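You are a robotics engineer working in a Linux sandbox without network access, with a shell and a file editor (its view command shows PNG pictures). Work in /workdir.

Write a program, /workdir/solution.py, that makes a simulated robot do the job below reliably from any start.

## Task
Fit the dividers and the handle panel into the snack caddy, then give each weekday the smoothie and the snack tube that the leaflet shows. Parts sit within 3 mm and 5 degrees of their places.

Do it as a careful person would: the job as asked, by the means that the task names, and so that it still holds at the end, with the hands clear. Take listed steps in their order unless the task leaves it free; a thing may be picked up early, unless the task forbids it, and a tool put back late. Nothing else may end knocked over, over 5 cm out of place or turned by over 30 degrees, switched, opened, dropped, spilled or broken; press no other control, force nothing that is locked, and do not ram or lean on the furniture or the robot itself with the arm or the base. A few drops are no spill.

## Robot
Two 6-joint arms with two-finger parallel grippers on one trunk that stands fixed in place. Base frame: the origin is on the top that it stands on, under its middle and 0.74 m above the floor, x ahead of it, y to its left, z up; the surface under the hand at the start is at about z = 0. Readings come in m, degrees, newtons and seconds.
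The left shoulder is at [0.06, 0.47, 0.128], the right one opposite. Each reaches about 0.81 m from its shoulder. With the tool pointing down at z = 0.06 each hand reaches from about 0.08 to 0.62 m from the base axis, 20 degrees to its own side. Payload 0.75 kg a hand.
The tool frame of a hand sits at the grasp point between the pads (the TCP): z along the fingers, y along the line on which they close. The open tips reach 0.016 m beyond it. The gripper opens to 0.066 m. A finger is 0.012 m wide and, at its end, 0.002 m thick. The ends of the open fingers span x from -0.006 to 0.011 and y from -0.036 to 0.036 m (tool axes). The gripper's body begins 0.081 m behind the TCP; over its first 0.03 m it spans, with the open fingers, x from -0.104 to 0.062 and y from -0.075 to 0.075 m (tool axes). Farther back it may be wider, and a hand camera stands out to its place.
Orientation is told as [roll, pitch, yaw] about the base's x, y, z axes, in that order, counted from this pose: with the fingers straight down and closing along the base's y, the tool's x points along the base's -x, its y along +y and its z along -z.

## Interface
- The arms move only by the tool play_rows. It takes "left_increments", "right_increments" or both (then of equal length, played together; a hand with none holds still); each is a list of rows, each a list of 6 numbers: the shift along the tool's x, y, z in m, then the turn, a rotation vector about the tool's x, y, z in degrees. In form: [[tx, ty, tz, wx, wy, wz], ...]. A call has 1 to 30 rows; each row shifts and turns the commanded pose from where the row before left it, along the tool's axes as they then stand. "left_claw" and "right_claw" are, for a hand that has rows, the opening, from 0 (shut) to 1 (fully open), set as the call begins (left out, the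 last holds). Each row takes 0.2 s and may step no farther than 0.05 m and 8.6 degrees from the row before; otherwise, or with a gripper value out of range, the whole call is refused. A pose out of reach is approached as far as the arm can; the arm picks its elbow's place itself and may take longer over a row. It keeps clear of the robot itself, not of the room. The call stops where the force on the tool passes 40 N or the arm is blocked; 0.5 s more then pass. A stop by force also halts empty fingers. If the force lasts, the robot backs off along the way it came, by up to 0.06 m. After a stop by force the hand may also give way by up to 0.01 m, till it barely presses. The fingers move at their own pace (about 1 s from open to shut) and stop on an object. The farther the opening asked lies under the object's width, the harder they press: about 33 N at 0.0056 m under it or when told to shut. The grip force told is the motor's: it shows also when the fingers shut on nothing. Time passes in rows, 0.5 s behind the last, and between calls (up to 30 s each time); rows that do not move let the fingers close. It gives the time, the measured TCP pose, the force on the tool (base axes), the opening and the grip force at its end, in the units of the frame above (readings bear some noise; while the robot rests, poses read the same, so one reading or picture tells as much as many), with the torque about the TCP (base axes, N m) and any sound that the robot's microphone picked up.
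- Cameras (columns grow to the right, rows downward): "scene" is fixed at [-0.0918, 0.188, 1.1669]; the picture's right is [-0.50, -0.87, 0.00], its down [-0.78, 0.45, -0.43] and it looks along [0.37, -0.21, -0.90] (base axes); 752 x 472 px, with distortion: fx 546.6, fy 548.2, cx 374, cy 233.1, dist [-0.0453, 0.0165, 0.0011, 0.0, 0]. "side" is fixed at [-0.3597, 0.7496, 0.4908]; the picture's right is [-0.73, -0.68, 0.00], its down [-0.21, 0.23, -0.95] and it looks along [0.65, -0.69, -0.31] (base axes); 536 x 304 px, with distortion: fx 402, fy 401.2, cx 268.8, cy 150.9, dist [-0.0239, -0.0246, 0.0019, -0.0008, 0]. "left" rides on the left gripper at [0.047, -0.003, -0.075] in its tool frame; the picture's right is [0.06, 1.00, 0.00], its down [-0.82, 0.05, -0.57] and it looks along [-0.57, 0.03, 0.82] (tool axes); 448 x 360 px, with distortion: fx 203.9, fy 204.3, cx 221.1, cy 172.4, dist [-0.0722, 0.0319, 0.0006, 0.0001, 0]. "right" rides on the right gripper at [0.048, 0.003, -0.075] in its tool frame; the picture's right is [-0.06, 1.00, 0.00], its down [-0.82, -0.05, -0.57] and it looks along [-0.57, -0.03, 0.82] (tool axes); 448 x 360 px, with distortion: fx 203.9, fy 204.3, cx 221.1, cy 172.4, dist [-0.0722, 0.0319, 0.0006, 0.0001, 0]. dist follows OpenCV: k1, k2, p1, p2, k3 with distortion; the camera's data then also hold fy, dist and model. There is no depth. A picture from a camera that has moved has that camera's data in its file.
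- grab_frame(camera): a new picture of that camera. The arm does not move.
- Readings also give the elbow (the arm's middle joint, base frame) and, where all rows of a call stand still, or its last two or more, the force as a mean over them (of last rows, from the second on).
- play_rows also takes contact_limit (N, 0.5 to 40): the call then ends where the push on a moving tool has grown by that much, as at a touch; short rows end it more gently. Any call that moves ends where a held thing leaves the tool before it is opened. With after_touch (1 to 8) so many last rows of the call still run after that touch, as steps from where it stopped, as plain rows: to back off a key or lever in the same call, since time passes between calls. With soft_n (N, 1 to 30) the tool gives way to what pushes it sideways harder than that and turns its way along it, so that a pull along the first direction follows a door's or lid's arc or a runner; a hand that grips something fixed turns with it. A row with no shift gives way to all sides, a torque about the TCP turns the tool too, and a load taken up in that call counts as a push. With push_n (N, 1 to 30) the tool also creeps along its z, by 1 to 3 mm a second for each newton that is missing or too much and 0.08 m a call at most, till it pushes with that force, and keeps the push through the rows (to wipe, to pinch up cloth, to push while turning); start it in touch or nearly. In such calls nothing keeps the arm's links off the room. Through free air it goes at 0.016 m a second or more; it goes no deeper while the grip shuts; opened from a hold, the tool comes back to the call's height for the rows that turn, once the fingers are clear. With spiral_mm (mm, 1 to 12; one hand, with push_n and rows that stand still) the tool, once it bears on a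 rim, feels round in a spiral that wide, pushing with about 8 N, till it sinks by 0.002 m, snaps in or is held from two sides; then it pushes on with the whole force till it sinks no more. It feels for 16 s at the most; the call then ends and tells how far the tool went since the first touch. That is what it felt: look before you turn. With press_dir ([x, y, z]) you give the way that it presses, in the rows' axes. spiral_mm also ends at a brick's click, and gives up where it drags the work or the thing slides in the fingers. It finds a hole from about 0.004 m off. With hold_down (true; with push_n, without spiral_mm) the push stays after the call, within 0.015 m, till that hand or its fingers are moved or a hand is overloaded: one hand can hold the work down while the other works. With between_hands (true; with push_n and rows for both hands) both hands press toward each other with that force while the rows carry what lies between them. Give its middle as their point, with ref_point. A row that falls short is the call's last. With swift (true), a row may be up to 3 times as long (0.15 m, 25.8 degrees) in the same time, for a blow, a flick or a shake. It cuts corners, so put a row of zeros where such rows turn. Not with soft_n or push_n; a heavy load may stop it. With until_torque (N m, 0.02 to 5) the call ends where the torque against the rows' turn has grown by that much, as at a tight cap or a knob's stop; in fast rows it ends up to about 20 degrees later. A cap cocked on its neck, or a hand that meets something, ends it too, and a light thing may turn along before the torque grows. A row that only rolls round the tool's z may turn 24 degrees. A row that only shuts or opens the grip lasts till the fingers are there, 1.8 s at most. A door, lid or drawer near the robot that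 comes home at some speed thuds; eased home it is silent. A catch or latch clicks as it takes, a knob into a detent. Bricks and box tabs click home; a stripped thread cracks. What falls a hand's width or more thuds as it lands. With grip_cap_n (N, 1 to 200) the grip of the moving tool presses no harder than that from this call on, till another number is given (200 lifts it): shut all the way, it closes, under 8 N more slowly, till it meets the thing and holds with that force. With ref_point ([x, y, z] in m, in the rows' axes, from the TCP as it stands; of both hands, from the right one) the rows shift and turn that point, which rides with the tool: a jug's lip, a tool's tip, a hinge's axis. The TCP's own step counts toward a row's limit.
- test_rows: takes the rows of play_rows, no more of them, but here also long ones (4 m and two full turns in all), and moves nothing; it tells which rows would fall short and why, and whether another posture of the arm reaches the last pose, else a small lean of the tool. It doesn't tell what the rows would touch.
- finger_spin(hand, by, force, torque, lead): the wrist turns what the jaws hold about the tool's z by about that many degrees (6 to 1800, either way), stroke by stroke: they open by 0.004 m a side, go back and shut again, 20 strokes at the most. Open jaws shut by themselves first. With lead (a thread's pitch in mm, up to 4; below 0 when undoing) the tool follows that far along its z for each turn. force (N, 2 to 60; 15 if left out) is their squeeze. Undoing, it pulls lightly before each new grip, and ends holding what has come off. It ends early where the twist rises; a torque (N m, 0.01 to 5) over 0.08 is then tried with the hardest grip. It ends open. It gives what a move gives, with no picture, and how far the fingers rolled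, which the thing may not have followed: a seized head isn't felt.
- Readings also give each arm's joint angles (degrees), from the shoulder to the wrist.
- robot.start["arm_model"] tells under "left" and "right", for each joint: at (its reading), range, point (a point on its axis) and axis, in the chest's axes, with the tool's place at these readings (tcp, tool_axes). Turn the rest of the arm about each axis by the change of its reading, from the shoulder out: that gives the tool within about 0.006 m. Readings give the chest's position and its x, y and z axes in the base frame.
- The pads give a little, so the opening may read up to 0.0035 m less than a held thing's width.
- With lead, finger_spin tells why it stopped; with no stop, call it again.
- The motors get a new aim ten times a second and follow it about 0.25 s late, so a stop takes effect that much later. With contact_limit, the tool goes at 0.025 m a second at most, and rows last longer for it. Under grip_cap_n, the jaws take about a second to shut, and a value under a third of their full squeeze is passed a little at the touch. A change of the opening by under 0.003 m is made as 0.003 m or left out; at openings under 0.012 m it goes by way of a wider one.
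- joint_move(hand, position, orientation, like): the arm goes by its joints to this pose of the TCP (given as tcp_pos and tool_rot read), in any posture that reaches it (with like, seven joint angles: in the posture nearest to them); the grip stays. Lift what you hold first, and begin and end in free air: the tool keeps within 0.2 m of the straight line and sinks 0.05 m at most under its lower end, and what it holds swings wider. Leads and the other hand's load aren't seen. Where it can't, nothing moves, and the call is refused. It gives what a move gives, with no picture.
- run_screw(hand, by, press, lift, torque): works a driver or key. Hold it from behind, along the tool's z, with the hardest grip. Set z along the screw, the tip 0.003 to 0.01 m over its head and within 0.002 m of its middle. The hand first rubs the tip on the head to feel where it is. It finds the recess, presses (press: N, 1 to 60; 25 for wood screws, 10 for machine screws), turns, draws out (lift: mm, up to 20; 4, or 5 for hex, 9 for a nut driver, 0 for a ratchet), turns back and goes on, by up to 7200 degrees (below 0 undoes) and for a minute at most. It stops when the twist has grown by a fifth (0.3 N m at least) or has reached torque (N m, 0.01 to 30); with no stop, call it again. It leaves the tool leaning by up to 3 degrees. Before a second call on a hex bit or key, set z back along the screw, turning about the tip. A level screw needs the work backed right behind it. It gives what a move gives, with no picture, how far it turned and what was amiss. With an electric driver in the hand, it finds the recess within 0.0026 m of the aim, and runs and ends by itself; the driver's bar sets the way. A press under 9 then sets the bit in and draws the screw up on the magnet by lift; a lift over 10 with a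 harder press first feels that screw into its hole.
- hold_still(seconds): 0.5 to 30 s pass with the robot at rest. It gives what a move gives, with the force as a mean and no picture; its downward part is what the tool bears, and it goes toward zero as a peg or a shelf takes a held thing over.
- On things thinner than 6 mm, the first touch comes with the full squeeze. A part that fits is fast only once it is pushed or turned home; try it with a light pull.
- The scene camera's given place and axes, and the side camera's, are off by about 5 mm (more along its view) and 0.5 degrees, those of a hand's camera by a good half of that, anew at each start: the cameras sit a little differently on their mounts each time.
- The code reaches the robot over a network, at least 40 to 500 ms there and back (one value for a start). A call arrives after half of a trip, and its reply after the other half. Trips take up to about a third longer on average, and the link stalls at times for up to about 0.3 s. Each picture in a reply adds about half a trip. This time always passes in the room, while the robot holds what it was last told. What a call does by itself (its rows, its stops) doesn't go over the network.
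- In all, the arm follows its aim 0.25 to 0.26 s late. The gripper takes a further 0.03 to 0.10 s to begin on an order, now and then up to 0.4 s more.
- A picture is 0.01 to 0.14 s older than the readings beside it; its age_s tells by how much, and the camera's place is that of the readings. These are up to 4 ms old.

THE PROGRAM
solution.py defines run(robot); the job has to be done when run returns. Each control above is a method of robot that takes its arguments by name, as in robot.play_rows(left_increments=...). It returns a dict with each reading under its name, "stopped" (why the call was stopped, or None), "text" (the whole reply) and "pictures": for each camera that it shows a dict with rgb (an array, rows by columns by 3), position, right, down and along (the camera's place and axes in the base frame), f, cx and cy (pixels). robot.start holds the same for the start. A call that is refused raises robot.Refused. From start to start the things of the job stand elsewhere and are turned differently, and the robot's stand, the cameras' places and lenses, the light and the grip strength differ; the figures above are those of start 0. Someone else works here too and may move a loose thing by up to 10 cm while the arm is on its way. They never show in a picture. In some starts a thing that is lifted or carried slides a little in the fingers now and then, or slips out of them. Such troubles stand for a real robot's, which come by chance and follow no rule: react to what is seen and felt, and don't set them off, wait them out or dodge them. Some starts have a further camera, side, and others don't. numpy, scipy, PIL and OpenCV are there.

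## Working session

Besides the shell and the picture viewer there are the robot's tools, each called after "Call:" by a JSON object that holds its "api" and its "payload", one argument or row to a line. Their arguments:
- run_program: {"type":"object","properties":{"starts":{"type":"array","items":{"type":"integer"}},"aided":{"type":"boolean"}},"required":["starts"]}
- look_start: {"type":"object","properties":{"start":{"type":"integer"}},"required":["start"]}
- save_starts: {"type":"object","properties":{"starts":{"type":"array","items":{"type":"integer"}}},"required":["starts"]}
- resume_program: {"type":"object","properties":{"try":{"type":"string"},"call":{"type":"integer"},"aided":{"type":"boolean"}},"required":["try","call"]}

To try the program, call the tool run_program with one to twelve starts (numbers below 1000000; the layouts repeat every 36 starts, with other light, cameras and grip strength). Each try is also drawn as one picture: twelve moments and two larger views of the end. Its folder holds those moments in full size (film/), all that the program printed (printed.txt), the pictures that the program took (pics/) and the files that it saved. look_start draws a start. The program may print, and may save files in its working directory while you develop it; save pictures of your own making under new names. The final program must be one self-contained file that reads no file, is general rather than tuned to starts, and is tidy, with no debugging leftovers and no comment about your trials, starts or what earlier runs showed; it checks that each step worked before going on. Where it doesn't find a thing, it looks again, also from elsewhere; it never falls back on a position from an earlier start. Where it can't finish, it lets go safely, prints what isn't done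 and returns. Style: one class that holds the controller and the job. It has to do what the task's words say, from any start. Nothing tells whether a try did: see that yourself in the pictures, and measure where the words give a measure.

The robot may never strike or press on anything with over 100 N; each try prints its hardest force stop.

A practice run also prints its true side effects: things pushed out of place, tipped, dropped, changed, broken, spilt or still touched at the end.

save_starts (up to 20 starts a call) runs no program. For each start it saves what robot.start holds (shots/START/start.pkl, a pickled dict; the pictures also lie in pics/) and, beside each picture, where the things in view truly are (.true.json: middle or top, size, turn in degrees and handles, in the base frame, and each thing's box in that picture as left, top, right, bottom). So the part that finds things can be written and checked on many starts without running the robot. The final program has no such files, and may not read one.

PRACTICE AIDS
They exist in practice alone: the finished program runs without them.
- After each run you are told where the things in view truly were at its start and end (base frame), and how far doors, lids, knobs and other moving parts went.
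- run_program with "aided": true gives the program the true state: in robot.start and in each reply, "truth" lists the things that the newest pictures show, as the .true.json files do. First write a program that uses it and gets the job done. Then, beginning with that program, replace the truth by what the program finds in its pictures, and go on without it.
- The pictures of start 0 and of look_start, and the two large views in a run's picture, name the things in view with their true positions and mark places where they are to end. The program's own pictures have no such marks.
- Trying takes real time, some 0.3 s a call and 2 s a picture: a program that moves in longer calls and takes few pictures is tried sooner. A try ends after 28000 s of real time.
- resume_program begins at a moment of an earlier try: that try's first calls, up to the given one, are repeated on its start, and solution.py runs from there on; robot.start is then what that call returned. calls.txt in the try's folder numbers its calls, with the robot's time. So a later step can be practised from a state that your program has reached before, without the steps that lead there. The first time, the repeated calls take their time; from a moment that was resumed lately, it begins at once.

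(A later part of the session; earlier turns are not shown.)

```bash
cd /workdir && wc -l src/*.py && cat b.sh mk.sh
```

```text
   222 src/00_geometry.py
   333 src/10_vision.py
   194 src/20_models.py
    51 src/25_items.py
   185 src/30_scene.py
   495 src/50_robot.py
   192 src/60_parts.py
   220 src/70_filling.py
   120 src/80_job.py
  2012 total
#!/bin/bash
cd /workdir; cat exp/dbg.py exp/${1:-e3}.py > exp/_e.py; ./mk.sh exp/_e.py
#!/bin/bash
# ./mk.sh [exp file]  builds solution.py from src/*.py (+ an experiment that overrides run)
cd /workdir; cat src/[0-9]*.py $1 > solution.py; python3 -m py_compile solution.py && wc -l solution.py
```

```bash
cd /workdir && cat src/70_filling.py src/80_job.py
```

```text
    # ------------------------------------------------------------ planning the items' moves

    def stand(self, item, T, least_gap, role):
        """A pose in which an item may rest, as the "start", a "stop" or the "cell" of its way, with the best hold there
        for each hand and lean. With a least gap below zero, the fingers may wedge loose items aside."""
        lying, cell, holds = tilt(T) > 20, role == "cell", {}
        obstacles = self.obstacles(item)
        firm = self.obstacles(item, "leaflet", *(other for other in self.items if other.on == "base"))
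        obstacles.points = obstacles.points[np.linalg.norm(obstacles.points[:, :2] - T[:2, 3], axis=1) < 0.3]
        grips = [grip for grip in item_grips(item.size, lying, least_gap < 0) if not cell or abs(grip.lean) in TOP_LEANS]
        for grip, (hand, arm) in product(grips, self.arms.items()):
            tool, failures = T @ grip.spin @ grip.T, item.failed.count((role, hand, grip.key))
            q, above = (solve(arm.chain, raised(tool, height)) for height in (0, DEPTH + 0.01 if cell else 0.03))
            if failures > 1 or joint_room(arm.chain, q) < 4 or joint_room(arm.chain, above) < 3:
                continue
            for opening in grip.width + np.array([0.005] if cell else [0.017, 0.009]):
                gap = min(gripper_gap(tool, opening, obstacles), foot_gap(arm.chain, tool, opening) - 0.004)
                if gap > 0.005:
                    break
            if gap < least_gap - 0.002 * cell or (gap < 0 and gripper_gap(tool, opening, firm) < 0):
                continue
            if role == "start" and gripper_gap(tool, grip.width, firm) < 0:
                continue
            blind = cell and grip.lean < -15
            worth = (min(gap * 1000, 10) + 200 * (opening - grip.width) + 0.15 * min(joint_room(arm.chain, q), 20)
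                     - 0.04 * (180 - tilt(tool)) - 8 * abs(tool[2, 1]) * lying - 0.005 * abs(q[5]) - 0.02 * abs(q[3])
                     - 400 * abs(grip.offset) - 5 * blind - 6 * failures)
            if (hand, grip.lean) not in holds or worth > holds[hand, grip.lean].worth:
                holds[hand, grip.lean] = Record(hand=hand, grip=grip, opening=opening, worth=worth, gap=gap)
        return Record(T=T, role=role, holds=holds)

    def cell_pose(self, item):
        return self.frame("caddy") @ pose((*item.cell, FLOOR + 0.001))

    def cell_is_free(self, item):
        """Whether no stray item stands in an item's cell or lies over it."""
        cores = np.vstack([(0, 0, 0)] + [apply(inv(self.cell_pose(item)) @ self.place(other), core_points(other.size))
                                         for other in self.things(item) if other.on == "base"])
        return not ((np.linalg.norm(cores[:, :2], axis=1) < 0.038) & (cores[:, 2] > 0.04)).any()

    def spare_poses(self, item):
        """Free and even places where an item can be put down on its way: before the right arm and between the arms."""
        grid = np.array([(x, y, 0) for x in np.arange(0.05, 0.55, 0.01) for y in np.arange(-0.5, 0.5, 0.01)])
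        room = np.minimum(self.free_room(grid), abs(self.outside("board", *BOARD, grid)) + 0.008)
        for other in self.things(item):
            for point in apply(self.place(other), core_points(other.size)):
                room = np.minimum(room, np.linalg.norm(grid[:, :2] - point[:2], axis=1) - 0.025)
        poses, shoulder = [], self.arms["right"].chain.shoulder
        for lying, needed, middle in ((False, 0.045, shoulder + (0.27, 0.15, 0)), (True, 0.065, shoulder + (0.27, 0.15, 0)),
                                      (False, 0.045, (0.15, 0, 0)), (True, 0.065, (0.15, 0, 0))):
            free, spots = grid[room > needed], []
            for spot in free[np.argsort(np.linalg.norm(free - middle, axis=1))]:
                if len(spots) < (3 if lying else 5) and all(np.linalg.norm(spot - other) > 0.06 for other in spots):
                    spots.append(spot)
            for spot in spots:
                height = self.ground(spot[None])[0] + resting_height(item.size, lying)
                poses += [item_pose(item.size, np.r_[spot[:2], height, heading, 90 * lying])
                          for heading in (range(0, 360, 45) if lying else (0,))]
        return poses

    def next_move(self, item, most, least_gap):
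        """The first of the fewest moves, up to most, that bring an item into its cell: hold to pick, hold to put, goal."""
        def moves(start, goal):
            return [(hold, goal.holds[key], goal) for key, hold in start.holds.items() if key in goal.holds]

        if not self.cell_is_free(item):
            return None
        if item.on in HANDS:
            here = Record(holds={(item.on, item.hold.grip.lean): item.hold})
        else:
            here = self.stand(item, level_pose(item.size, self.place(item)), least_gap, "start")
        goals, spare = [self.stand(item, self.cell_pose(item), least_gap, "cell")], None
        for count in range(1, most + 1):
            found = [move for goal in goals for move in moves(here, goal)]
            if found:
                return max(found, key=lambda move: min(move[0].worth, move[1].worth) + 0.3 * (move[0].worth + move[1].worth))
            if count < most and here.holds:
                spare = spare or [self.stand(item, T, 0.003, "stop") for T in self.spare_poses(item)]
                goals = [stand for stand in spare if any(moves(stand, goal) for goal in goals)]
        return None

    def choose_move(self):
        """The item to go on with, and its move; easy ones come first, as they make room for the others."""
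        loose = [item for item in self.items if item.on in HANDS] or [item for item in self.items if item.on == "base"]
        for failures, (most, least_gap) in product(sorted({len(item.failed) for item in loose}), STRICTNESS):
            for item in sorted((item for item in loose if len(item.failed) == failures), key=lambda item: not item.moved):
                move = self.next_move(item, 4 if item.moved else most, least_gap)
                if move:
                    return item, move
        return None, None

    # ------------------------------------------------------------ filling

    def fill(self):
        self.look_around()
        for _ in range(5 * len(self.items)):
            if all(item.on == "caddy" for item in self.items):
                return
            (item, move), holder = self.choose_move(), next(filter(self.held, HANDS), None)
            if item:
                if holder or self.pick_item(item, move[0]):
                    self.put_item(item, *move[1:])
            elif holder:
                self.put_back(holder)
            elif not any(self.survey(camera) and self.choose_move()[0] for camera in self.views()):
                for item in self.items:
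                    item.stray = item.on != "caddy"
                raise RuntimeError("the items that are left are out of sight or out of reach")
        raise RuntimeError("the items do not stay where they are put")

    def look_around(self):
        """Surveys the table; for items that have gone astray also the caddy, and whatever else it takes."""
        self.survey(next(self.views()))
        if any(item.stray for item in self.items):
            for count, camera in enumerate(self.search_views()):
                self.survey(camera)
                if count and all(item.on or not item.stray for item in self.items):
                    break

    def search_views(self):
        for hand in [hand for hand in ("right", "left") if not self.held(hand)]:
            for elevation, side in ((65, 90), (70, 0)):
                yield from islice(self.caddy_views(hand, elevation, side), 1)
            self.park(hand)
        yield from self.views()

    def spot(self, item, camera):
        """Whether a picture shows the item: by its colour, or else by its outline where it was noted."""
        if any(other is item for other in self.survey(camera)):
            return True
        self.attend(item, (0.005, 0.005, 0.004, 0.3, 0.3, 0.01))
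        alone = all(apart(self.place(item), self.place(other)) > 0.03 for other in self.things(item))
        return alone and self.look_at_focus(camera, 0.68)

    def pick_item(self, item, hold):
        """Picks an item up; False if a closer look calls for another plan. A hold counts as failed till it has worked."""
        hand = hold.hand
        self.park(OTHER[hand])
        before = level_pose(item.size, self.place(item))
        item.failed.append(("start", hand, hold.grip.key))
        self.travel(hand, raised(before @ hold.grip.spin @ hold.grip.T, 0.06), hold.opening)
        camera = self.snap(hand)
        if not self.spot(item, camera):
            self.lose(item)
            item.missed.append(before)
            raise RuntimeError(f"a {item.name} is not where it was")
        item.failed.pop()
        T = level_pose(item.size, self.place(item))
        least_gap = min(hold.gap - 0.003, -0.001 if hold.grip.offset else 0.001)
        better = self.stand(item, T, least_gap, "start").holds.get((hand, hold.grip.lean))
        if item.on == "caddy" or apart(T, before) > 0.025 or not better:
            return False
        tool = T @ hold.grip.spin @ hold.grip.T
        gap = min(gripper_gap(tool, hold.opening, self.obstacles(item)), foot_gap(self.arms[hand].chain, tool, hold.opening) - 0.004)
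        item.hold = hold = hold if gap > min(better.gap, 0.006) - 0.001 else better
        item.failed.append(("start", hand, hold.grip.key))
        spread = (0.004, 0.004, 0.004, 3 if tilt(T) > 1 or item.stray else 0.3, 3 if item.stray else 0.3, 0.01)
        self.attend(item, spread, T=T)
        self.look_at_focus(camera)
        if hold is better:
            self.travel(hand, raised(self.place(item) @ hold.grip.spin @ hold.grip.T, 0.04), hold.opening)
        else:
            self.move(hand, raised(self.place(item) @ hold.grip.spin @ hold.grip.T, 0.03))
        camera = self.snap(hand)
        if not self.look_at_focus(camera):
            self.doubt("focus", np.multiply(spread, 1.5))
            if not self.look_at_focus(camera, 0.65):
                raise RuntimeError(f"a {item.name} is not where it was")
        self.attend(item, np.zeros(6), T=level_pose(item.size, self.place(item)) @ hold.grip.spin)
        tool = self.place(item) @ hold.grip.T
        self.settle(hand, raised(tool, 0.024), 0.0015)
        self.move(hand, tool, 0.008)
        self.settle(hand, tool, 0.0012)
        self.grasp(hand, hold.grip.T, hold.grip.width, GENTLE)
        item.moved = True
        item.failed.pop()
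        return True

    def put_item(self, item, hold, goal):
        item.failed.append((goal.role, hold.hand, hold.grip.key))
        if goal.role == "stop":
            self.set_down(hold.hand, "base", goal.T @ hold.grip.spin, hold.opening)
            item.failed = [entry for entry in item.failed if entry[0] == "cell"]
        elif self.insert_item(item, hold.hand, hold.grip.spin):
            self.release(hold.hand, "caddy", pose((*item.cell, FLOOR)), hold.opening)
            self.confirm(item, [hold.hand], (0.002, 0.002, 0.003, 2, 2, 0.01), 0.012)
        else:
            self.put_back(hold.hand)

    def insert_item(self, item, hand, spin):
        """Lowers the held item past the handle into its cell; False if it is askew in the fingers or does not go in."""
        def tool(height, aside=0.0):
            return self.over(hand, self.cell_pose(item) @ pose((0, aside * np.sign(item.cell[1]), 0)) @ spin, height)

        def approach():
            ends = [T for T in (tool(DEPTH + 0.011, aside) for aside in (0.006, 0.003, 0)) if reach(chain, T, -2) is not None]
            return ends and self.way_down(hand, ends[0], PANEL.height - DEPTH)

        chain = self.arms[hand].chain
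        if self.focus is not item:
            self.attend(item, np.zeros(6))
        if approach():
            self.travel(hand, forward(chain, approach()[0]))
        if not approach() or not self.watch([hand], 4) or not approach():
            return False
        self.follow(hand, approach())
        for _ in range(3):
            for height in (0.007, 0.006):
                self.watch([hand], 1)
                self.settle(hand, tool(DEPTH + height), 0.0012)
            over = self.frame(hand)
            self.move(hand, tool(DEPTH - 0.014), 0.004, free=False)
            if self.watch([hand], 1) and self.place(item)[2, 3] < RIM - 0.007:
                self.move(hand, tool(0.008), 0.008, free=False)
                self.move(hand, tool(0.0), 0.004, free=False)
                return True
            self.move(hand, raised(over, 0.008), free=False)
            self.loosen((0.002, 0.0001, 0.004, 0.1, 4, 0.1))
        return False

    # ------------------------------------------------------------ the job

    def get_ready(self):
        """Learns where the fixtures stand, how the cameras sit and how they see colours."""
        self.find("table", self.snap("scene"))
        for name in ("table", "leaflet", "rack", "caddy"):
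            self.seek(name)
        for name in ("scene", *HANDS):
            camera = self.snap(name)
            self.white[camera.name] = table_colour(camera, self.cover(camera)) - np.float32(WOOD[0])
            if name in HANDS and not any(self.observe(view, finger_edges(self.opening(name)), lambda x: self.frame(name, x), needed=0.7)
                                         for view in chained([camera], self.hand_views(name))):
                raise RuntimeError(f"the {name} camera does not see its fingers")

    def read_leaflet(self):
        """Reads from the leaflet's picture from above what belongs into each cell, till two views agree."""
        target = apply(self.frame("leaflet"), plan_points(np.zeros(1), np.zeros(1)))[0]
        ahead, readings = bearing(self.frame("leaflet")[:, 1]), []
        for elevation in (58, 68):
            for camera in self.lookouts("right", target, ahead + np.array([15, 0, 30, -15, 45]), elevation, 0.23):
                kinds = self.look_at("leaflet", camera) and self.read_plan(camera)
                if kinds in readings:
                    sizes = [SMOOTHIE if "smoothie" in kind else TUBE for kind in kinds]
                    self.items = [Record(name=kind, size=size, shape=round_shape(size), cell=cell, on=None, T=np.eye(4),
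                                         missed=[], failed=[], moved=False, stray=False) for kind, size, cell in zip(kinds, sizes, CELLS)]
                    return
                readings += [kinds] if kinds else []
        raise RuntimeError("the leaflet cannot be read")

    def read_plan(self, camera):
        """The kinds that a picture of the leaflet shows for the cells; None unless each day has a smoothie and a tube."""
        spots = np.array(CELLS)[:, None] + np.vstack([ring(0.004, 0, 6), ring(0.008, 0, 12)])[:, :2]
        colours = pick(camera.channels, project(camera, apply(self.frame("leaflet"), plan_points(spots[..., 0], spots[..., 1]))))
        shares = colour_shares(colours - self.white[camera.name])[..., :len(KINDS)].mean(1)
        kinds = [list(KINDS)[index] for index in shares.argmax(1)]
        mixed = all(("smoothie" in back) != ("smoothie" in front) for back, front in zip(kinds[:5], kinds[5:]))
        return kinds if mixed and shares.max(1).min() > 0.2 else None

    def find_snacks(self):
        if not any(self.survey(camera) for camera in self.views()):
            raise RuntimeError("no snack is to be seen")
        self.seek("board")
        self.look_around()

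    def find_front(self):
        """Turns the caddy's axes so that the grey weekday strip is on their front."""
        for hand in ("right", "left"):
            for camera in self.caddy_views(hand, 45):
                self.doubt("caddy", (0.003, 0.003, 1))
                self.check("caddy", camera)
                side = np.sign(apply(inv(self.frame("caddy")), camera.T[:3, 3])[1])
                greyer = self.strip_contrast(camera, side)
                if greyer is not None and abs(greyer - 0.22) > 0.1:
                    if (greyer > 0.22) == (side > 0):
                        self.x[SLOT["caddy"][2]] += 180
                        self.home[2] += 180
                    return
            self.park(hand)
        raise RuntimeError("the caddy's weekday strip is not to be seen")

    def strip_contrast(self, camera, side):
        """How much greyer a long wall is at the strip's height than above and below; None if too little of it shows."""
        points = apply(self.frame("caddy"), [[(x, side * (WIDTH + 0.002), z) for x in np.linspace(-0.115, 0.115, 47)]
                                             for z in (0.01, np.mean(STRIP), 0.048)])
        pixels = project(camera, points)
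        covered = hidden(self.cover(camera, "caddy"), np.zeros(3), apply(inv(camera.T), points.reshape(-1, 3)))
        shown = (in_picture(camera, pixels) & ~covered.reshape(3, -1)).all(0)
        below, strip, above = pick(camera.channels, pixels)[:, shown, 1:].sum(2)
        tall = np.linalg.norm(pixels[0] - pixels[2], axis=1)[shown]
        return np.median((below + above) / 2 - strip) if shown.sum() > 15 and np.median(tall) > 8 else None

    def return_caddy(self):
        self.bring_caddy(lambda place, margin: np.linalg.norm(place[:2] - self.home[:2]) < (0.025 if margin else 0.035)
                         and abs(place[2] - self.home[2]) < (12 if margin else 20))

    def free_hands(self):
        """Feels whether each hand still has its load; an empty one opens."""
        for hand in HANDS:
            thing = self.held(hand)
            if thing and self.grip(hand, 0, thing.taken.force) < 0.4 * thing.taken.width:
                self.lose(thing)
            if not self.held(hand):
                self.grip(hand, max(self.opening(hand) + 0.008, 0.02))

    def recover(self):
        """Takes the hands out of the way and looks again."""
        self.free_hands()
        self.seek("caddy")
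        if any(part.on == "rack" for part in self.parts):
            self.seek("rack")

    def persist(self, step, tries):
        for attempt in range(tries):
            try:
                if attempt:
                    self.recover()
                return step()
            except (RuntimeError, self.robot.Refused):
                if attempt == tries - 1:
                    raise

    def run(self):
        try:
            for step, tries in ((self.get_ready, 2), (self.read_leaflet, 2), (self.find_snacks, 2), (self.find_front, 3),
                                (self.assemble, 6), (self.return_caddy, 3), (self.fill, 20)):
                self.persist(step, tries)
        except (RuntimeError, self.robot.Refused) as trouble:
            left_out = [thing.name for thing in self.parts + self.items if thing.on != "caddy"]
            print(f"Not done, as {trouble}. Not in the caddy:", ", ".join(left_out + ["all snacks"] * (not self.items)))
        for hand in HANDS:
            with suppress(RuntimeError, self.robot.Refused):
                if self.held(hand):
                    self.put_back(hand)
            with suppress(RuntimeError, self.robot.Refused):
                self.park(hand)


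def run(robot):
    CaddyJob(robot).run()
```

```bash
cd /workdir && cat src/50_robot.py
```

```text
# ---------------------------------------------------------------- the estimate
# One Kalman filter holds how the joints' readings and the cameras' mounts err, where the fixtures stand, and how
# the one thing in focus lies off its noted pose. "slack" is the part of a joint's error that changes as it moves.

HANDS, OTHER = ("left", "right"), {"left": "right", "right": "left"}
FIXTURES = {"table": slab_shape(*TABLE, 0.0), "leaflet": leaflet_shape(), "rack": rack_shape(), "caddy": caddy_shape(),
            "board": slab_shape(*BOARD, BOARD_TOP)}
FOOTPRINTS = {"leaflet": (SHEET[:2], (0, 0.3)), "rack": RACK, "caddy": ((-LENGTH, LENGTH), (-WIDTH, WIDTH))}
SLACK = np.array([0.12, 0.15, 0.15, 0.45, 0.45, 0.5])
ARM_SPREADS = {"": (0.8, 0.8, 0.8, 1.7, 1.7, 2.7), " slack": SLACK, " mount": (0.002, 0.002, 0.004, 0.25, 0.25, 0.25)}
SPREADS = {hand + part: spread for hand in HANDS for part, spread in ARM_SPREADS.items()}
SPREADS.update({name: (0.05, 0.05, 5) for name in FIXTURES}, table=(0.05, 0.05, 0.3),
               scene=(0.006, 0.006, 0.01, 0.6, 0.6, 0.6), focus=(0.001, 0.001, 0.001, 1, 1, 1))
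SCALE = np.concatenate(list(SPREADS.values()))
SLOT = dict(zip(SPREADS, np.split(np.arange(len(SCALE)), np.cumsum([len(s) for s in SPREADS.values()]))))
MODEL_ERROR = np.array([0.0002, 0.0002, 0.0003, 0.12, 0.12, 0.08])
GOOD_SCORE, ITEM_SCORE, SURE_SCORE, EMPTY, GENTLE = 0.45, 0.54, 0.58, 0.0012, 14
STRICTNESS = ((1, 0.003), (4, 0.003), (4, -0.002), (4, -0.007), (4, -0.012))


class CaddyJob:
    """Controls both arms and does the job with them."""

    def __init__(self, robot):
        self.robot, self.reading = robot, robot.start
        self.x, self.cov = np.zeros(len(SCALE)), np.diag(SCALE ** 2)
        self.arms = {}
        for hand in HANDS:
            chain = make_chain(robot.start["arm_model"][hand], np.array(robot.start["chest position"]))
            self.arms[hand] = Record(chain=chain, q=solve(chain, self.read_pose(hand)), command=self.read_pose(hand), adrift=True,
                                     mount=inv(self.read_pose(hand)) @ make_camera(robot.start["pictures"][hand]).T,
                                     lead=np.zeros((6, 2)), lead_cov=np.tile(np.diag([0.04, 0.015]), (6, 1, 1)))
        self.scene = make_camera(robot.start["pictures"]["scene"]).T
        self.parts = [Record(name="divider" if index < 4 else "handle panel", size=DIVIDER if index < 4 else PANEL,
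                             shape=divider_shape() if index < 4 else panel_shape(), on="rack", T=place)
                      for index, place in enumerate(RACK_PLACES)]
        self.items, self.found, self.white, self.focus, self.home = [], set(), {}, None, np.zeros(3)

    # ------------------------------------------------------------ where things are

    def read_pose(self, hand):
        turn = Rotation.from_euler("xyz", self.reading[hand + "_tool_rot"], degrees=True)
        return pose(self.reading[hand + "_tcp_pos"], turn.as_matrix() @ DOWN)

    def opening(self, hand):
        return max(self.reading[hand + "_opening"], 0.0)

    def joints(self, hand, x=None):
        x = self.x if x is None else x
        return self.arms[hand].q + x[SLOT[hand]] + x[SLOT[hand + " slack"]]

    def frame(self, name, x=None):
        """The pose of a tool ("left"), a camera ("left camera"), a fixture or the base."""
        x = self.x if x is None else x
        owner, _, camera = name.partition(" ")
        if owner in HANDS:
            T = forward(self.arms[owner].chain, self.joints(owner, x))
            return T @ self.arms[owner].mount @ twist(x[SLOT[owner + " mount"]]) if camera else T
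        if owner == "scene":
            return self.scene @ twist(x[SLOT["scene"]])
        return np.eye(4) if owner == "base" else flat_pose(*x[SLOT[owner]])

    def place(self, thing, x=None):
        """A thing's pose T is noted in the frame that it is on."""
        x = self.x if x is None else x
        T = self.frame(thing.on, x) @ thing.T
        return T @ twist(x[SLOT["focus"]]) if thing is self.focus else T

    def attend(self, thing, spread, on=None, T=None):
        """Makes a thing the one in focus, with that spread; it may go with another frame from now on."""
        if self.focus:
            self.focus.T = self.focus.T @ twist(self.x[SLOT["focus"]])
        self.doubt("focus", spread, np.zeros(6))
        self.focus, on = thing, on or thing.on
        thing.T, thing.on = inv(self.frame(on)) @ self.place(thing) if T is None else T, on

    def lose(self, thing):
        thing.on, thing.stray = None, True

    def held(self, hand):
        return next((thing for thing in self.parts + self.items if thing.on == hand), None)

    def doubt(self, name, spread, value=None):
        """Widens a part of the estimate; with a value, it starts afresh from that."""
        slot = SLOT[name]
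        if value is not None:
            self.x[slot], self.cov[slot], self.cov[:, slot] = value, 0, 0
        self.cov[slot, slot] += np.square(spread)

    def loosen(self, spread):
        """The held thing in focus may have slid and turned by that spread about the middle of the pads."""
        T, slot = inv(PADS) @ self.focus.T, SLOT["focus"]
        J = jacobian(lambda v: untwist(inv(T) @ twist(v) @ T), np.zeros(6), spread)
        self.cov[np.ix_(slot, slot)] += J @ J.T

    def things(self, *but):
        """The parts and the items whose places are known."""
        return [thing for thing in self.parts + self.items
                if thing.on in (*self.found, *HANDS, "base") and not any(thing is other for other in but)]

    def outside(self, name, xs, ys, points):
        """How far the points lie outside a rectangle that is given in a fixture's axes; below zero, inside."""
        local = apply(inv(self.frame(name)), np.c_[points[:, :2], np.zeros(len(points))])[:, :2]
        return (abs(local - (np.mean(xs), np.mean(ys))) - (np.ptp(xs) / 2, np.ptp(ys) / 2)).max(1)

    def free_room(self, points, but=None):
        """How far places on the table are from its edge, the robot, the leaflet, the rack and the caddy."""
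        rooms = [np.linalg.norm(points[:, :2] - arm.chain.shoulder[:2], axis=1) - FOOT for arm in self.arms.values()]
        rooms += [self.outside(name, *FOOTPRINTS[name], points) for name in FOOTPRINTS if name in self.found - {but}]
        return np.min([*rooms, np.linalg.norm(points[:, :2], axis=1) - MAST, -self.outside("table", *TABLE, points)], axis=0)

    def room_for(self, name, points):
        """Above zero where a fixture may be; the board is under the snacks."""
        if name != "board":
            return self.free_room(points, name)
        middle = np.median([item.T[:2, 3] for item in self.items if item.on == "base"], axis=0)
        return np.minimum(self.free_room(points) - 0.01, 0.27 - np.linalg.norm(points[:, :2] - middle, axis=1))

    def ground(self, points):
        """The height on which an item would rest at each place; nan where there can be none."""
        return np.where(self.free_room(points) > 0.008, BOARD_TOP * (self.outside("board", *BOARD, points) < 0), np.nan)

    def obstacles(self, *but):
        """All that a gripper must keep off: points on the things and on the robot, and the walls."""
        clouds = [apply(self.place(thing), edge_points(thing.shape)) for thing in self.things(*but) if thing.on not in HANDS]
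        sheet = [(x, -0.006, z) for x in np.linspace(*SHEET[:2], 29) for z in np.linspace(*SHEET[2:], 21)]
        for name, points in (("caddy", edge_points(caddy_shape())), ("leaflet", apply(SHEET_POSE, sheet))):
            if name in self.found and name not in but:
                clouds.append(apply(self.frame(name), points))
        for z in np.arange(0, 0.45, 0.02):
            clouds.append(ring(MAST if z < 0.03 else 0.03, z))
            clouds += [ring(FOOT if z < 0.03 else 0.06, z, 24) + arm.chain.shoulder * (1, 1, 0) for arm in self.arms.values()]
        x, y, _ = self.x[SLOT["table"]]
        return Record(points=np.vstack(clouds), far_wall=x + TABLE[0][1] - 0.006, right_wall=y + TABLE[1][0] + 0.006)

    # ------------------------------------------------------------ looking

    def snap(self, name):
        """A new picture, with the robot and what it holds as its cover."""
        camera = make_camera(self.robot.grab_frame(camera=name)["pictures"][name])
        camera.name, camera.T = name + " camera", self.frame(name + " camera")
        return camera

    def cover(self, camera, *but):
        """What may hide something in a picture, in the camera's axes."""
        shape, back = new_shape(), inv(self.frame(camera.name))
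        for hand, arm in self.arms.items():
            if camera.name.startswith(hand):
                add_shape(shape, gripper_shape(round(self.opening(hand) * 1000), False, 0.0015), back @ self.frame(hand))
            else:
                add_shape(shape, arm_shape(arm.chain, self.joints(hand), self.opening(hand)), back)
        for thing in self.things(*but):
            add_shape(shape, thing.shape, back @ self.place(thing), edges=False)
        for name in self.found & {"caddy", "leaflet"} - set(filter(lambda other: isinstance(other, str), but)):
            add_shape(shape, FIXTURES[name], back @ self.frame(name), edges=False)
        return shape

    def observe(self, camera, shape, where, cover=None, needed=GOOD_SCORE):
        """Fits a shape, which the estimate x puts at where(x), to a picture; a good and credible fit corrects the estimate."""
        def seen(x):
            return inv(self.frame(camera.name, x)) @ where(x)

        expected = seen(self.x)
        H = jacobian(lambda x: untwist(inv(expected) @ seen(x)), self.x, SCALE) / SCALE
        prior = H @ self.cov @ H.T
        wide = 2 * prior + np.diag((2 * MODEL_ERROR) ** 2)
        shrink = np.minimum(1, np.repeat([0.018, 5.0], 3) / np.sqrt(np.diag(wide)))
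        root = np.linalg.cholesky(wide * np.outer(shrink, shrink))
        fit = search([make_sight(camera, shape, lambda z: expected @ twist(root @ z), cover)], np.ones(6))
        if fit.score < needed or fit.support < 12:
            return None
        vague = np.linalg.inv(np.linalg.inv(fit.cov) - 0.999 * np.eye(6))
        noise = 3 * root @ vague @ root.T + np.diag(MODEL_ERROR ** 2)
        news = root @ vague @ np.linalg.solve(fit.cov, fit.x)
        if news @ np.linalg.solve(prior + noise, news) > 25:
            return None
        gain = self.cov @ H.T @ np.linalg.inv(prior + noise)
        self.x = self.x + gain @ news
        keep = np.eye(len(SCALE)) - gain @ H
        self.cov = keep @ self.cov @ keep.T + gain @ noise @ gain.T
        camera.T = self.frame(camera.name)
        return fit

    def assembly(self, name, camera):
        """A fixture's shape with the parts that stand in it, and what may hide them."""
        shape, own = add_shape(new_shape(), FIXTURES[name], np.eye(4)), [part for part in self.parts if part.on == name]
        for part in own:
            add_shape(shape, part.shape, part.T)
        return shape, self.cover(camera, name, *own)

    def look_at(self, name, camera):
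        shape, cover = self.assembly(name, camera)
        return self.observe(camera, shape, lambda x: self.frame(name, x), cover)

    def find(self, name, camera):
        """Searches the whole picture for a fixture."""
        shape, cover = self.assembly(name, camera)
        spread, turns = (0.005, 0.005, 2.0), 180 if name in ("caddy", "board") else 360
        if name == "table":
            places, spread = [(0.33, 0.0, 0.0)], (0.05, 0.05, 0.6)
        elif name == "leaflet":
            places, spread = leaflet_places(camera, cover, self.frame("table")[0, 3] + TABLE[0][1]), (0.008, 0.025, 2.0)
        else:
            level = {"rack": BOARD_TOP + DIVIDER.height, "caddy": RIM, "board": BOARD_TOP}[name]
            places = likely_places(camera, shape, level, cover, lambda points: self.room_for(name, points), turns)
        former = self.x[SLOT[name]]
        fits = [fit_place(camera, shape, (x, y, former[2] + wrap(yaw - former[2], turns)), spread, cover) for x, y, yaw in places]
        if name in self.found:
            fits.append(fit_place(camera, shape, former, spread, cover))
            fits[-1].merit *= 1.15
        fit = max(fits, key=lambda fit: fit.merit, default=None)
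        if not fit or fit.score < GOOD_SCORE or fit.support < 25:
            return False
        place = fit.place * (1, 1, name != "table")
        self.doubt(name, SPREADS[name], place)
        if name == "caddy" and (name not in self.found or shifted(former, place) > 0.02):
            self.home = self.home + place - former
        self.found.add(name)
        self.arms["right"].chain.wall = self.x[SLOT["table"]][1] + TABLE[1][0]
        if self.look_at(name, camera):
            return True
        # A clear sighting that is not credible shows that the camera's own place is known less well than thought.
        owner = camera.name.split()[0]
        if fit.score > SURE_SCORE:
            self.doubt(owner, SPREADS[owner])
        return bool(self.look_at(name, camera))

    def look_at_focus(self, camera, needed=GOOD_SCORE):
        thing, shape = self.focus, self.focus.shape
        if thing.size in (SMOOTHIE, TUBE):
            shape, needed = round_shape(thing.size, apply(inv(self.place(thing)), camera.T[:3, 3])), max(needed, ITEM_SCORE)
        return self.observe(camera, shape, lambda x: self.place(thing, x), self.cover(camera, thing), needed)

    def survey(self, camera):
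        """Looks for the loose items in a picture and notes their poses; gives those that it has seen."""
        shares, offers, taken = colour_shares(camera.channels - self.white[camera.name]), [], []
        if any(item.stray for item in self.items):
            self.look_at("caddy", camera)
        for kind in KINDS:
            loose = [item for item in self.items if item.name == kind and item.on in ("base", None)]
            offers += self.offers(camera, shares, loose) if loose else []
        for offer in sorted(offers, key=lambda offer: -offer.worth):
            if offer.worth > 0.75 and not any(clash(offer, other) for other in taken):
                self.attend(offer.item, np.zeros(6), "base", offer.T)
                if apart(offer.T, self.cell_pose(offer.item)) < 0.014:
                    self.attend(offer.item, np.zeros(6), "caddy", pose((*offer.item.cell, FLOOR)))
                    offer.item.stray = False
                taken.append(offer)
        return [offer.item for offer in taken]

    def offers(self, camera, shares, loose):
        """Poses in which a picture may show each of the loose items of one kind."""
        twins = [apply(self.place(thing), edge_points(thing.shape)) for thing in self.contents() if thing.name == loose[0].name]
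        paint = kind_paint(camera, shares, loose[0], self.cover(camera, *loose), twins)
        noted = [stance_of(paint.size, self.place(item)) for item in loose if item.on]
        guesses = item_guesses(paint, lambda stances: self.ground(stances) + resting_height(paint.size, stances[:, 4]),
                               True, 2 + 2 * len(loose), noted)
        pairs = list(product(loose, [sighting(paint, *guess, True) for guess in guesses]))
        strays = [item for item in loose if item.stray and "scene" not in camera.name]
        pairs += product(strays, self.stray_sightings(paint, loose, noted) if strays else ())
        return [Record(item=item, T=seen.T, ray=seen.ray, worth=seen.worth - self.surprise(item, seen.T)) for item, seen in pairs]

    def stray_sightings(self, paint, loose, noted):
        """An item that has gone astray may also stand in an empty cell, or lie or lean on something."""
        tree = KDTree(self.obstacles(*loose).points)

        def height(stances):
            cores = stances[:, None, :3] + stance_axes(stances)[:, None] * np.linspace(-0.3, 0.3, 4)[:, None] * paint.size.height
            clear = np.minimum(tree.query(cores, distance_upper_bound=0.02)[0], cores[..., 2]).min(1) > 0.5 * paint.size.radius
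            return np.where(clear & (stances[:, 2] < 0.14), stances[:, 2], np.nan)

        cells = [self.cell_pose(item) for item in self.items if item.on != "caddy"]
        shares = paint_match(paint, np.array([stance_of(paint.size, T) for T in cells]), 0.4)[1]
        found = [sighting(paint, share, T, True) for share, T in zip(shares, cells) if share > 0.1]
        found += [sighting(paint, *guess, False) for guess in item_guesses(paint, height, False, 4, noted)]
        return [seen for seen in found if seen.outline > 0.62]

    def surprise(self, item, T):
        """What speaks against finding an item in the pose T: that it was elsewhere, or that it was missed there."""
        missed, way = sum(apart(T, other) < 0.03 for other in item.missed), apart(T, item.T)
        return 0.15 * missed + (min(3 * way, 0.22) + 0.4 * (way > 0.16) if item.on else 0.15)

    def lookouts(self, hand, target, azimuths, elevation, distance):
        """Takes a hand's camera to places from which it sees the target clear of the fingers, and gives its pictures."""
        arm, obstacles = self.arms[hand], self.obstacles()
        for azimuth in azimuths:
            view = rot("z", azimuth) @ rot("y", elevation)[:, 0]
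            T = tool_pose(np.subtract(target, distance * view), azimuth, 75 - elevation) @ pose(-arm.mount[:3, 3])
            if reach(arm.chain, T) is not None and gripper_gap(T, FULL_OPENING, obstacles) > 0.02:
                self.travel(hand, T, FULL_OPENING)
                yield self.snap(hand)

    def hand_views(self, hand):
        """A hand's pictures of its side of the table."""
        shoulder = self.arms[hand].chain.shoulder
        for azimuth in np.sign(-shoulder[1]) * np.array([35, 70, 0]):
            yield from self.lookouts(hand, shoulder * (1, 1, 0) + 0.38 * rot("z", azimuth)[:, 0], [azimuth], 68, 0.35)

    def caddy_views(self, hand, elevation, side=90):
        """A hand's pictures of the caddy, first from before a long wall (side 90) or a short one (side 0)."""
        x, y, yaw = self.x[SLOT["caddy"]]
        ahead = bearing((x, y) - self.arms[hand].chain.shoulder[:2])
        azimuths = sorted(ahead + np.arange(-75, 76, 15), key=lambda a: abs(wrap(a - yaw - side, 180)) + 0.5 * abs(a - ahead))
        return self.lookouts(hand, (x, y, 0.03), azimuths[:6], elevation, 0.28)

    def views(self):
        """Pictures of the table from ever more places."""
        for hand in HANDS:
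            self.park(hand)
        yield self.snap("scene")
        for hand in ("right", "left"):
            for camera in () if self.held(hand) else self.hand_views(hand):
                yield self.snap("scene")
                yield camera
            self.park(hand)

    def seek(self, name):
        if not any(self.find(name, camera) for camera in self.views()):
            raise RuntimeError(f"the {name} is nowhere to be seen")

    def check(self, name, *cameras):
        """Takes a closer look at a fixture, which may have been nudged or moved."""
        self.doubt(name, (0.001, 0.001, 0.5))
        fits, before = [self.look_at(name, camera) for camera in cameras], self.x[SLOT[name]]
        if not any(fit and fit.score > SURE_SCORE for fit in fits):
            if not any(self.find(name, camera) for camera in cameras) or shifted(before, self.x[SLOT[name]]) > 0.012:
                raise RuntimeError(f"the {name} is not where it was")

    # ------------------------------------------------------------ moving

    def take(self, reading):
        """Takes over a new reading; a joint that has moved has a new slack."""
        self.reading = reading
        for hand, arm in self.arms.items():
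            told = np.delete(reading[hand + "_joint angles"], 2) * arm.chain.signs
            q = solve(arm.chain, self.read_pose(hand), told)
            q = told if q is None or abs(q - told).max() > 3 else q
            keep, slot = np.exp(-abs(q - arm.q) / [10, 10, 10, 3, 3, 3]), SLOT[hand + " slack"]
            self.x[slot] *= keep
            self.cov[slot] *= keep[:, None]
            self.cov[:, slot] *= keep
            self.doubt(hand + " slack", SLACK * np.sqrt(1 - keep ** 2))
            arm.lead_cov += np.diag([0.015, 0.002]) * min(1.0, 0.03 + abs(q - arm.q)[:3].max() / 30)
            arm.q = q

    def anchor(self, hand):
        """A move by the joints to where the tool is, after which the commanded pose is known exactly."""
        arm, T = self.arms[hand], self.read_pose(hand)
        turn, q = Rotation.from_matrix(T[:3, :3] @ DOWN).as_euler("xyz", degrees=True), solve(arm.chain, T)
        like = np.insert((arm.q if q is None else q) * arm.chain.signs, 2, 0.0)
        with suppress(self.robot.Refused):
            self.take(self.robot.joint_move(hand=hand, position=T[:3, 3].tolist(), orientation=turn.tolist(), like=like.tolist()))
            arm.command, arm.adrift = T, False

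    def follow(self, hand, way, opening=None, free=True, **options):
        """Plays a way of true joint angles, leading each joint by its sag and friction.
        In free air, the lead is corrected by how the joints have followed."""
        arm = self.arms[hand]
        error, q, sense, rows = self.joints(hand) - arm.q, arm.q, np.zeros(6), []
        for goal in way:
            moves = abs(goal - error - q) > 0.04
            sense, q = np.where(moves, np.sign(goal - error - q), sense), np.where(moves, goal - error, q)
            sag, band = give(arm.chain, q)
            for aim in between(arm.command, forward(arm.chain, q - sag + arm.lead[:, 0] + sense * (band + arm.lead[:, 1])),
                               0.048, 8.3):
                rows.append(untwist(inv(arm.command) @ aim).tolist())
                arm.command = aim
        rows.append([0.0] * 6)
        if opening is not None:
            options[hand + "_claw"] = float(np.clip(opening / FULL_OPENING, 0, 1))
        for first in range(0, len(rows), 30):
            self.take(self.robot.play_rows(**{hand + "_increments": rows[first:first + 30]}, **options))
            if self.reading["stopped"]:
                arm.command, arm.adrift = self.read_pose(hand), True
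                raise RuntimeError(f"the {hand} arm has stopped: {self.reading['stopped']}")
        if self.held(hand) and self.opening(hand) < EMPTY:
            raise RuntimeError(f"the {self.held(hand).name} has slipped out")
        miss = q - arm.q
        if free and abs(miss).max() > 2:
            arm.adrift = True
        elif free:
            H = np.c_[np.ones(6), sense]
            spread = np.einsum("jab,jb->ja", arm.lead_cov, H)
            gain = spread * (abs(sense) / ((spread * H).sum(1) + 0.012))[:, None]
            arm.lead += gain * miss[:, None]
            arm.lead_cov -= gain[:, :, None] * spread[:, None, :]

    def move(self, hand, T, step=0.015, **options):
        """Straight to the tool pose T."""
        way = straight_way(self.arms[hand].chain, self.joints(hand), T, step)
        self.follow(hand, way[1:] or way, **options)
        if self.arms[hand].adrift:
            raise RuntimeError(f"the {hand} arm does not get to its goal")

    def settle(self, hand, T, tolerance=0.0009, tries=3):
        """Goes on correcting till the tool is at T; its height matters less."""
        for _ in range(tries):
            now = self.frame(hand)
            shift, turn = (now - T)[:3, 3] * [1, 1, 0.35], untwist(inv(T) @ now)[3:]
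            if max(np.linalg.norm(shift), np.linalg.norm(turn) * 0.0014) < tolerance:
                break
            self.move(hand, T)

    def grip(self, hand, opening, force=200):
        """Moves the fingers alone; gives the opening at which they come to rest."""
        self.take(self.robot.play_rows(**{hand + "_increments": [[0.0] * 6], hand + "_claw": min(opening / FULL_OPENING, 1.0)},
                                       grip_cap_n=force))
        return self.opening(hand)

    def grasp(self, hand, grip, width, force=200):
        """Shuts the fingers on the thing in focus, in whose axes the tool has the pose grip, and lifts it a little."""
        thing = self.focus
        if not -0.005 < self.grip(hand, 0, force) - width < 0.002 or self.opening(hand) < EMPTY:
            raise RuntimeError(f"the fingers have missed the {thing.name}")
        thing.taken, thing.stray = Record(width=self.opening(hand), force=force, grip=grip, on=thing.on, T=thing.T), False
        askew = untwist(inv(self.frame(hand) @ inv(grip)) @ self.place(thing))
        self.attend(thing, np.zeros(6), hand, inv(grip) @ twist(askew * (1, 0, 1, 0, 1, 0)))
        self.loosen((0.0015, 0.0002, 0.0015, 0.3, 1.5, 0.3))
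        self.move(hand, raised(self.frame(hand), 0.03), 0.008, free=False)

    def over(self, hand, T, height):
        """The tool pose that puts the held thing that high over the pose T."""
        return raised(T, height) @ inv(self.place(self.held(hand))) @ self.frame(hand)

    def set_down(self, hand, on, T, opening):
        """Lets go of the held thing in the pose T, which is given in the frame on."""
        thing, goal = self.held(hand), self.frame(on) @ T
        if self.focus is not thing:
            self.attend(thing, np.zeros(6))
        self.travel(hand, self.over(hand, goal, 0.03))
        self.loosen((0.002, 0.0001, 0.002, 0.1, 4, 0.1))
        self.look_at_focus(self.snap(hand))
        self.settle(hand, self.over(hand, goal, 0.02), 0.002)
        self.move(hand, self.over(hand, goal, -0.001), 0.004, free=False)
        self.release(hand, on, T, opening)

    def release(self, hand, on, T, opening):
        """Opens the fingers, notes where that leaves the held thing, and rises clear of it."""
        self.attend(self.held(hand), np.zeros(6), on, T)
        self.grip(hand, opening, self.focus.taken.force)
        self.move(hand, raised(self.frame(hand), 0.05), 0.01, free=False)

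    def put_back(self, hand):
        """Takes the held thing back to where it was picked up, with the hand as it was then."""
        taken = self.held(hand).taken
        self.attend(self.held(hand), np.zeros(6), T=inv(taken.grip))
        self.set_down(hand, taken.on, taken.T, taken.width + 0.012)

    def trace(self, hand, poses, **options):
        """Through tool poses that lie close together, in touch with something."""
        way = [self.joints(hand)]
        for T in poses:
            q = solve(self.arms[hand].chain, T, way[-1])
            way.append(way[-1] if q is None else q)
        self.follow(hand, way[1:], free=False, **options)

    def travel(self, hand, T, opening=None):
        """Up, over everything on the table and down to the tool pose T."""
        arm, obstacles = self.arms[hand], self.obstacles()
        height = 0.27 if self.held(hand) else 0.19
        down = self.way_down(hand, T, height - T[2, 3])
        for _ in range(3):
            up = way_aloft(arm.chain, self.joints(hand), height)
            if arm.adrift:
                if len(up) > 1:
                    self.follow(hand, up, free=False)
                self.anchor(hand)
                up = [self.joints(hand)]
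            swing = swung_way(arm.chain, [up[-1], down[0]], height)
            gaps = [gripper_gap(forward(arm.chain, q), FULL_OPENING, obstacles) for q in (up[-1], *swing)]
            if min(gaps) < min(0.012, gaps[0], gaps[-1]):
                middle = solve(arm.chain, self.park_pose(hand))[:5]
                swing = swung_way(arm.chain, [up[-1], np.r_[middle, up[-1][5]], np.r_[middle, down[0][5]], down[0]], height)
            self.follow(hand, up[1:] + swing + ([] if arm.adrift else down[1:]), opening, free=not arm.adrift)
            if not arm.adrift:
                return
        raise RuntimeError(f"the {hand} arm does not get to its goal")

    def way_down(self, hand, T, height):
        """The joints by which the tool comes down to the pose T from that much higher."""
        chain = self.arms[hand].chain
        if joint_room(chain, solve(chain, T)) < -3:
            raise RuntimeError(f"a place is out of the {hand} arm's reach")
        return way_aloft(chain, solve(chain, T), T[2, 3] + height)[::-1]

    def park_pose(self, hand):
        shoulder = self.arms[hand].chain.shoulder
        return tool_pose((shoulder[0] + 0.24, shoulder[1], 0.3), 0, 10)

    def park(self, hand):
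        way = untwist(inv(self.park_pose(hand)) @ self.frame(hand))
        if self.arms[hand].adrift or abs(way[:3]).max() > 0.02 or abs(way[3:]).max() > 10:
            self.travel(hand, self.park_pose(hand))
```

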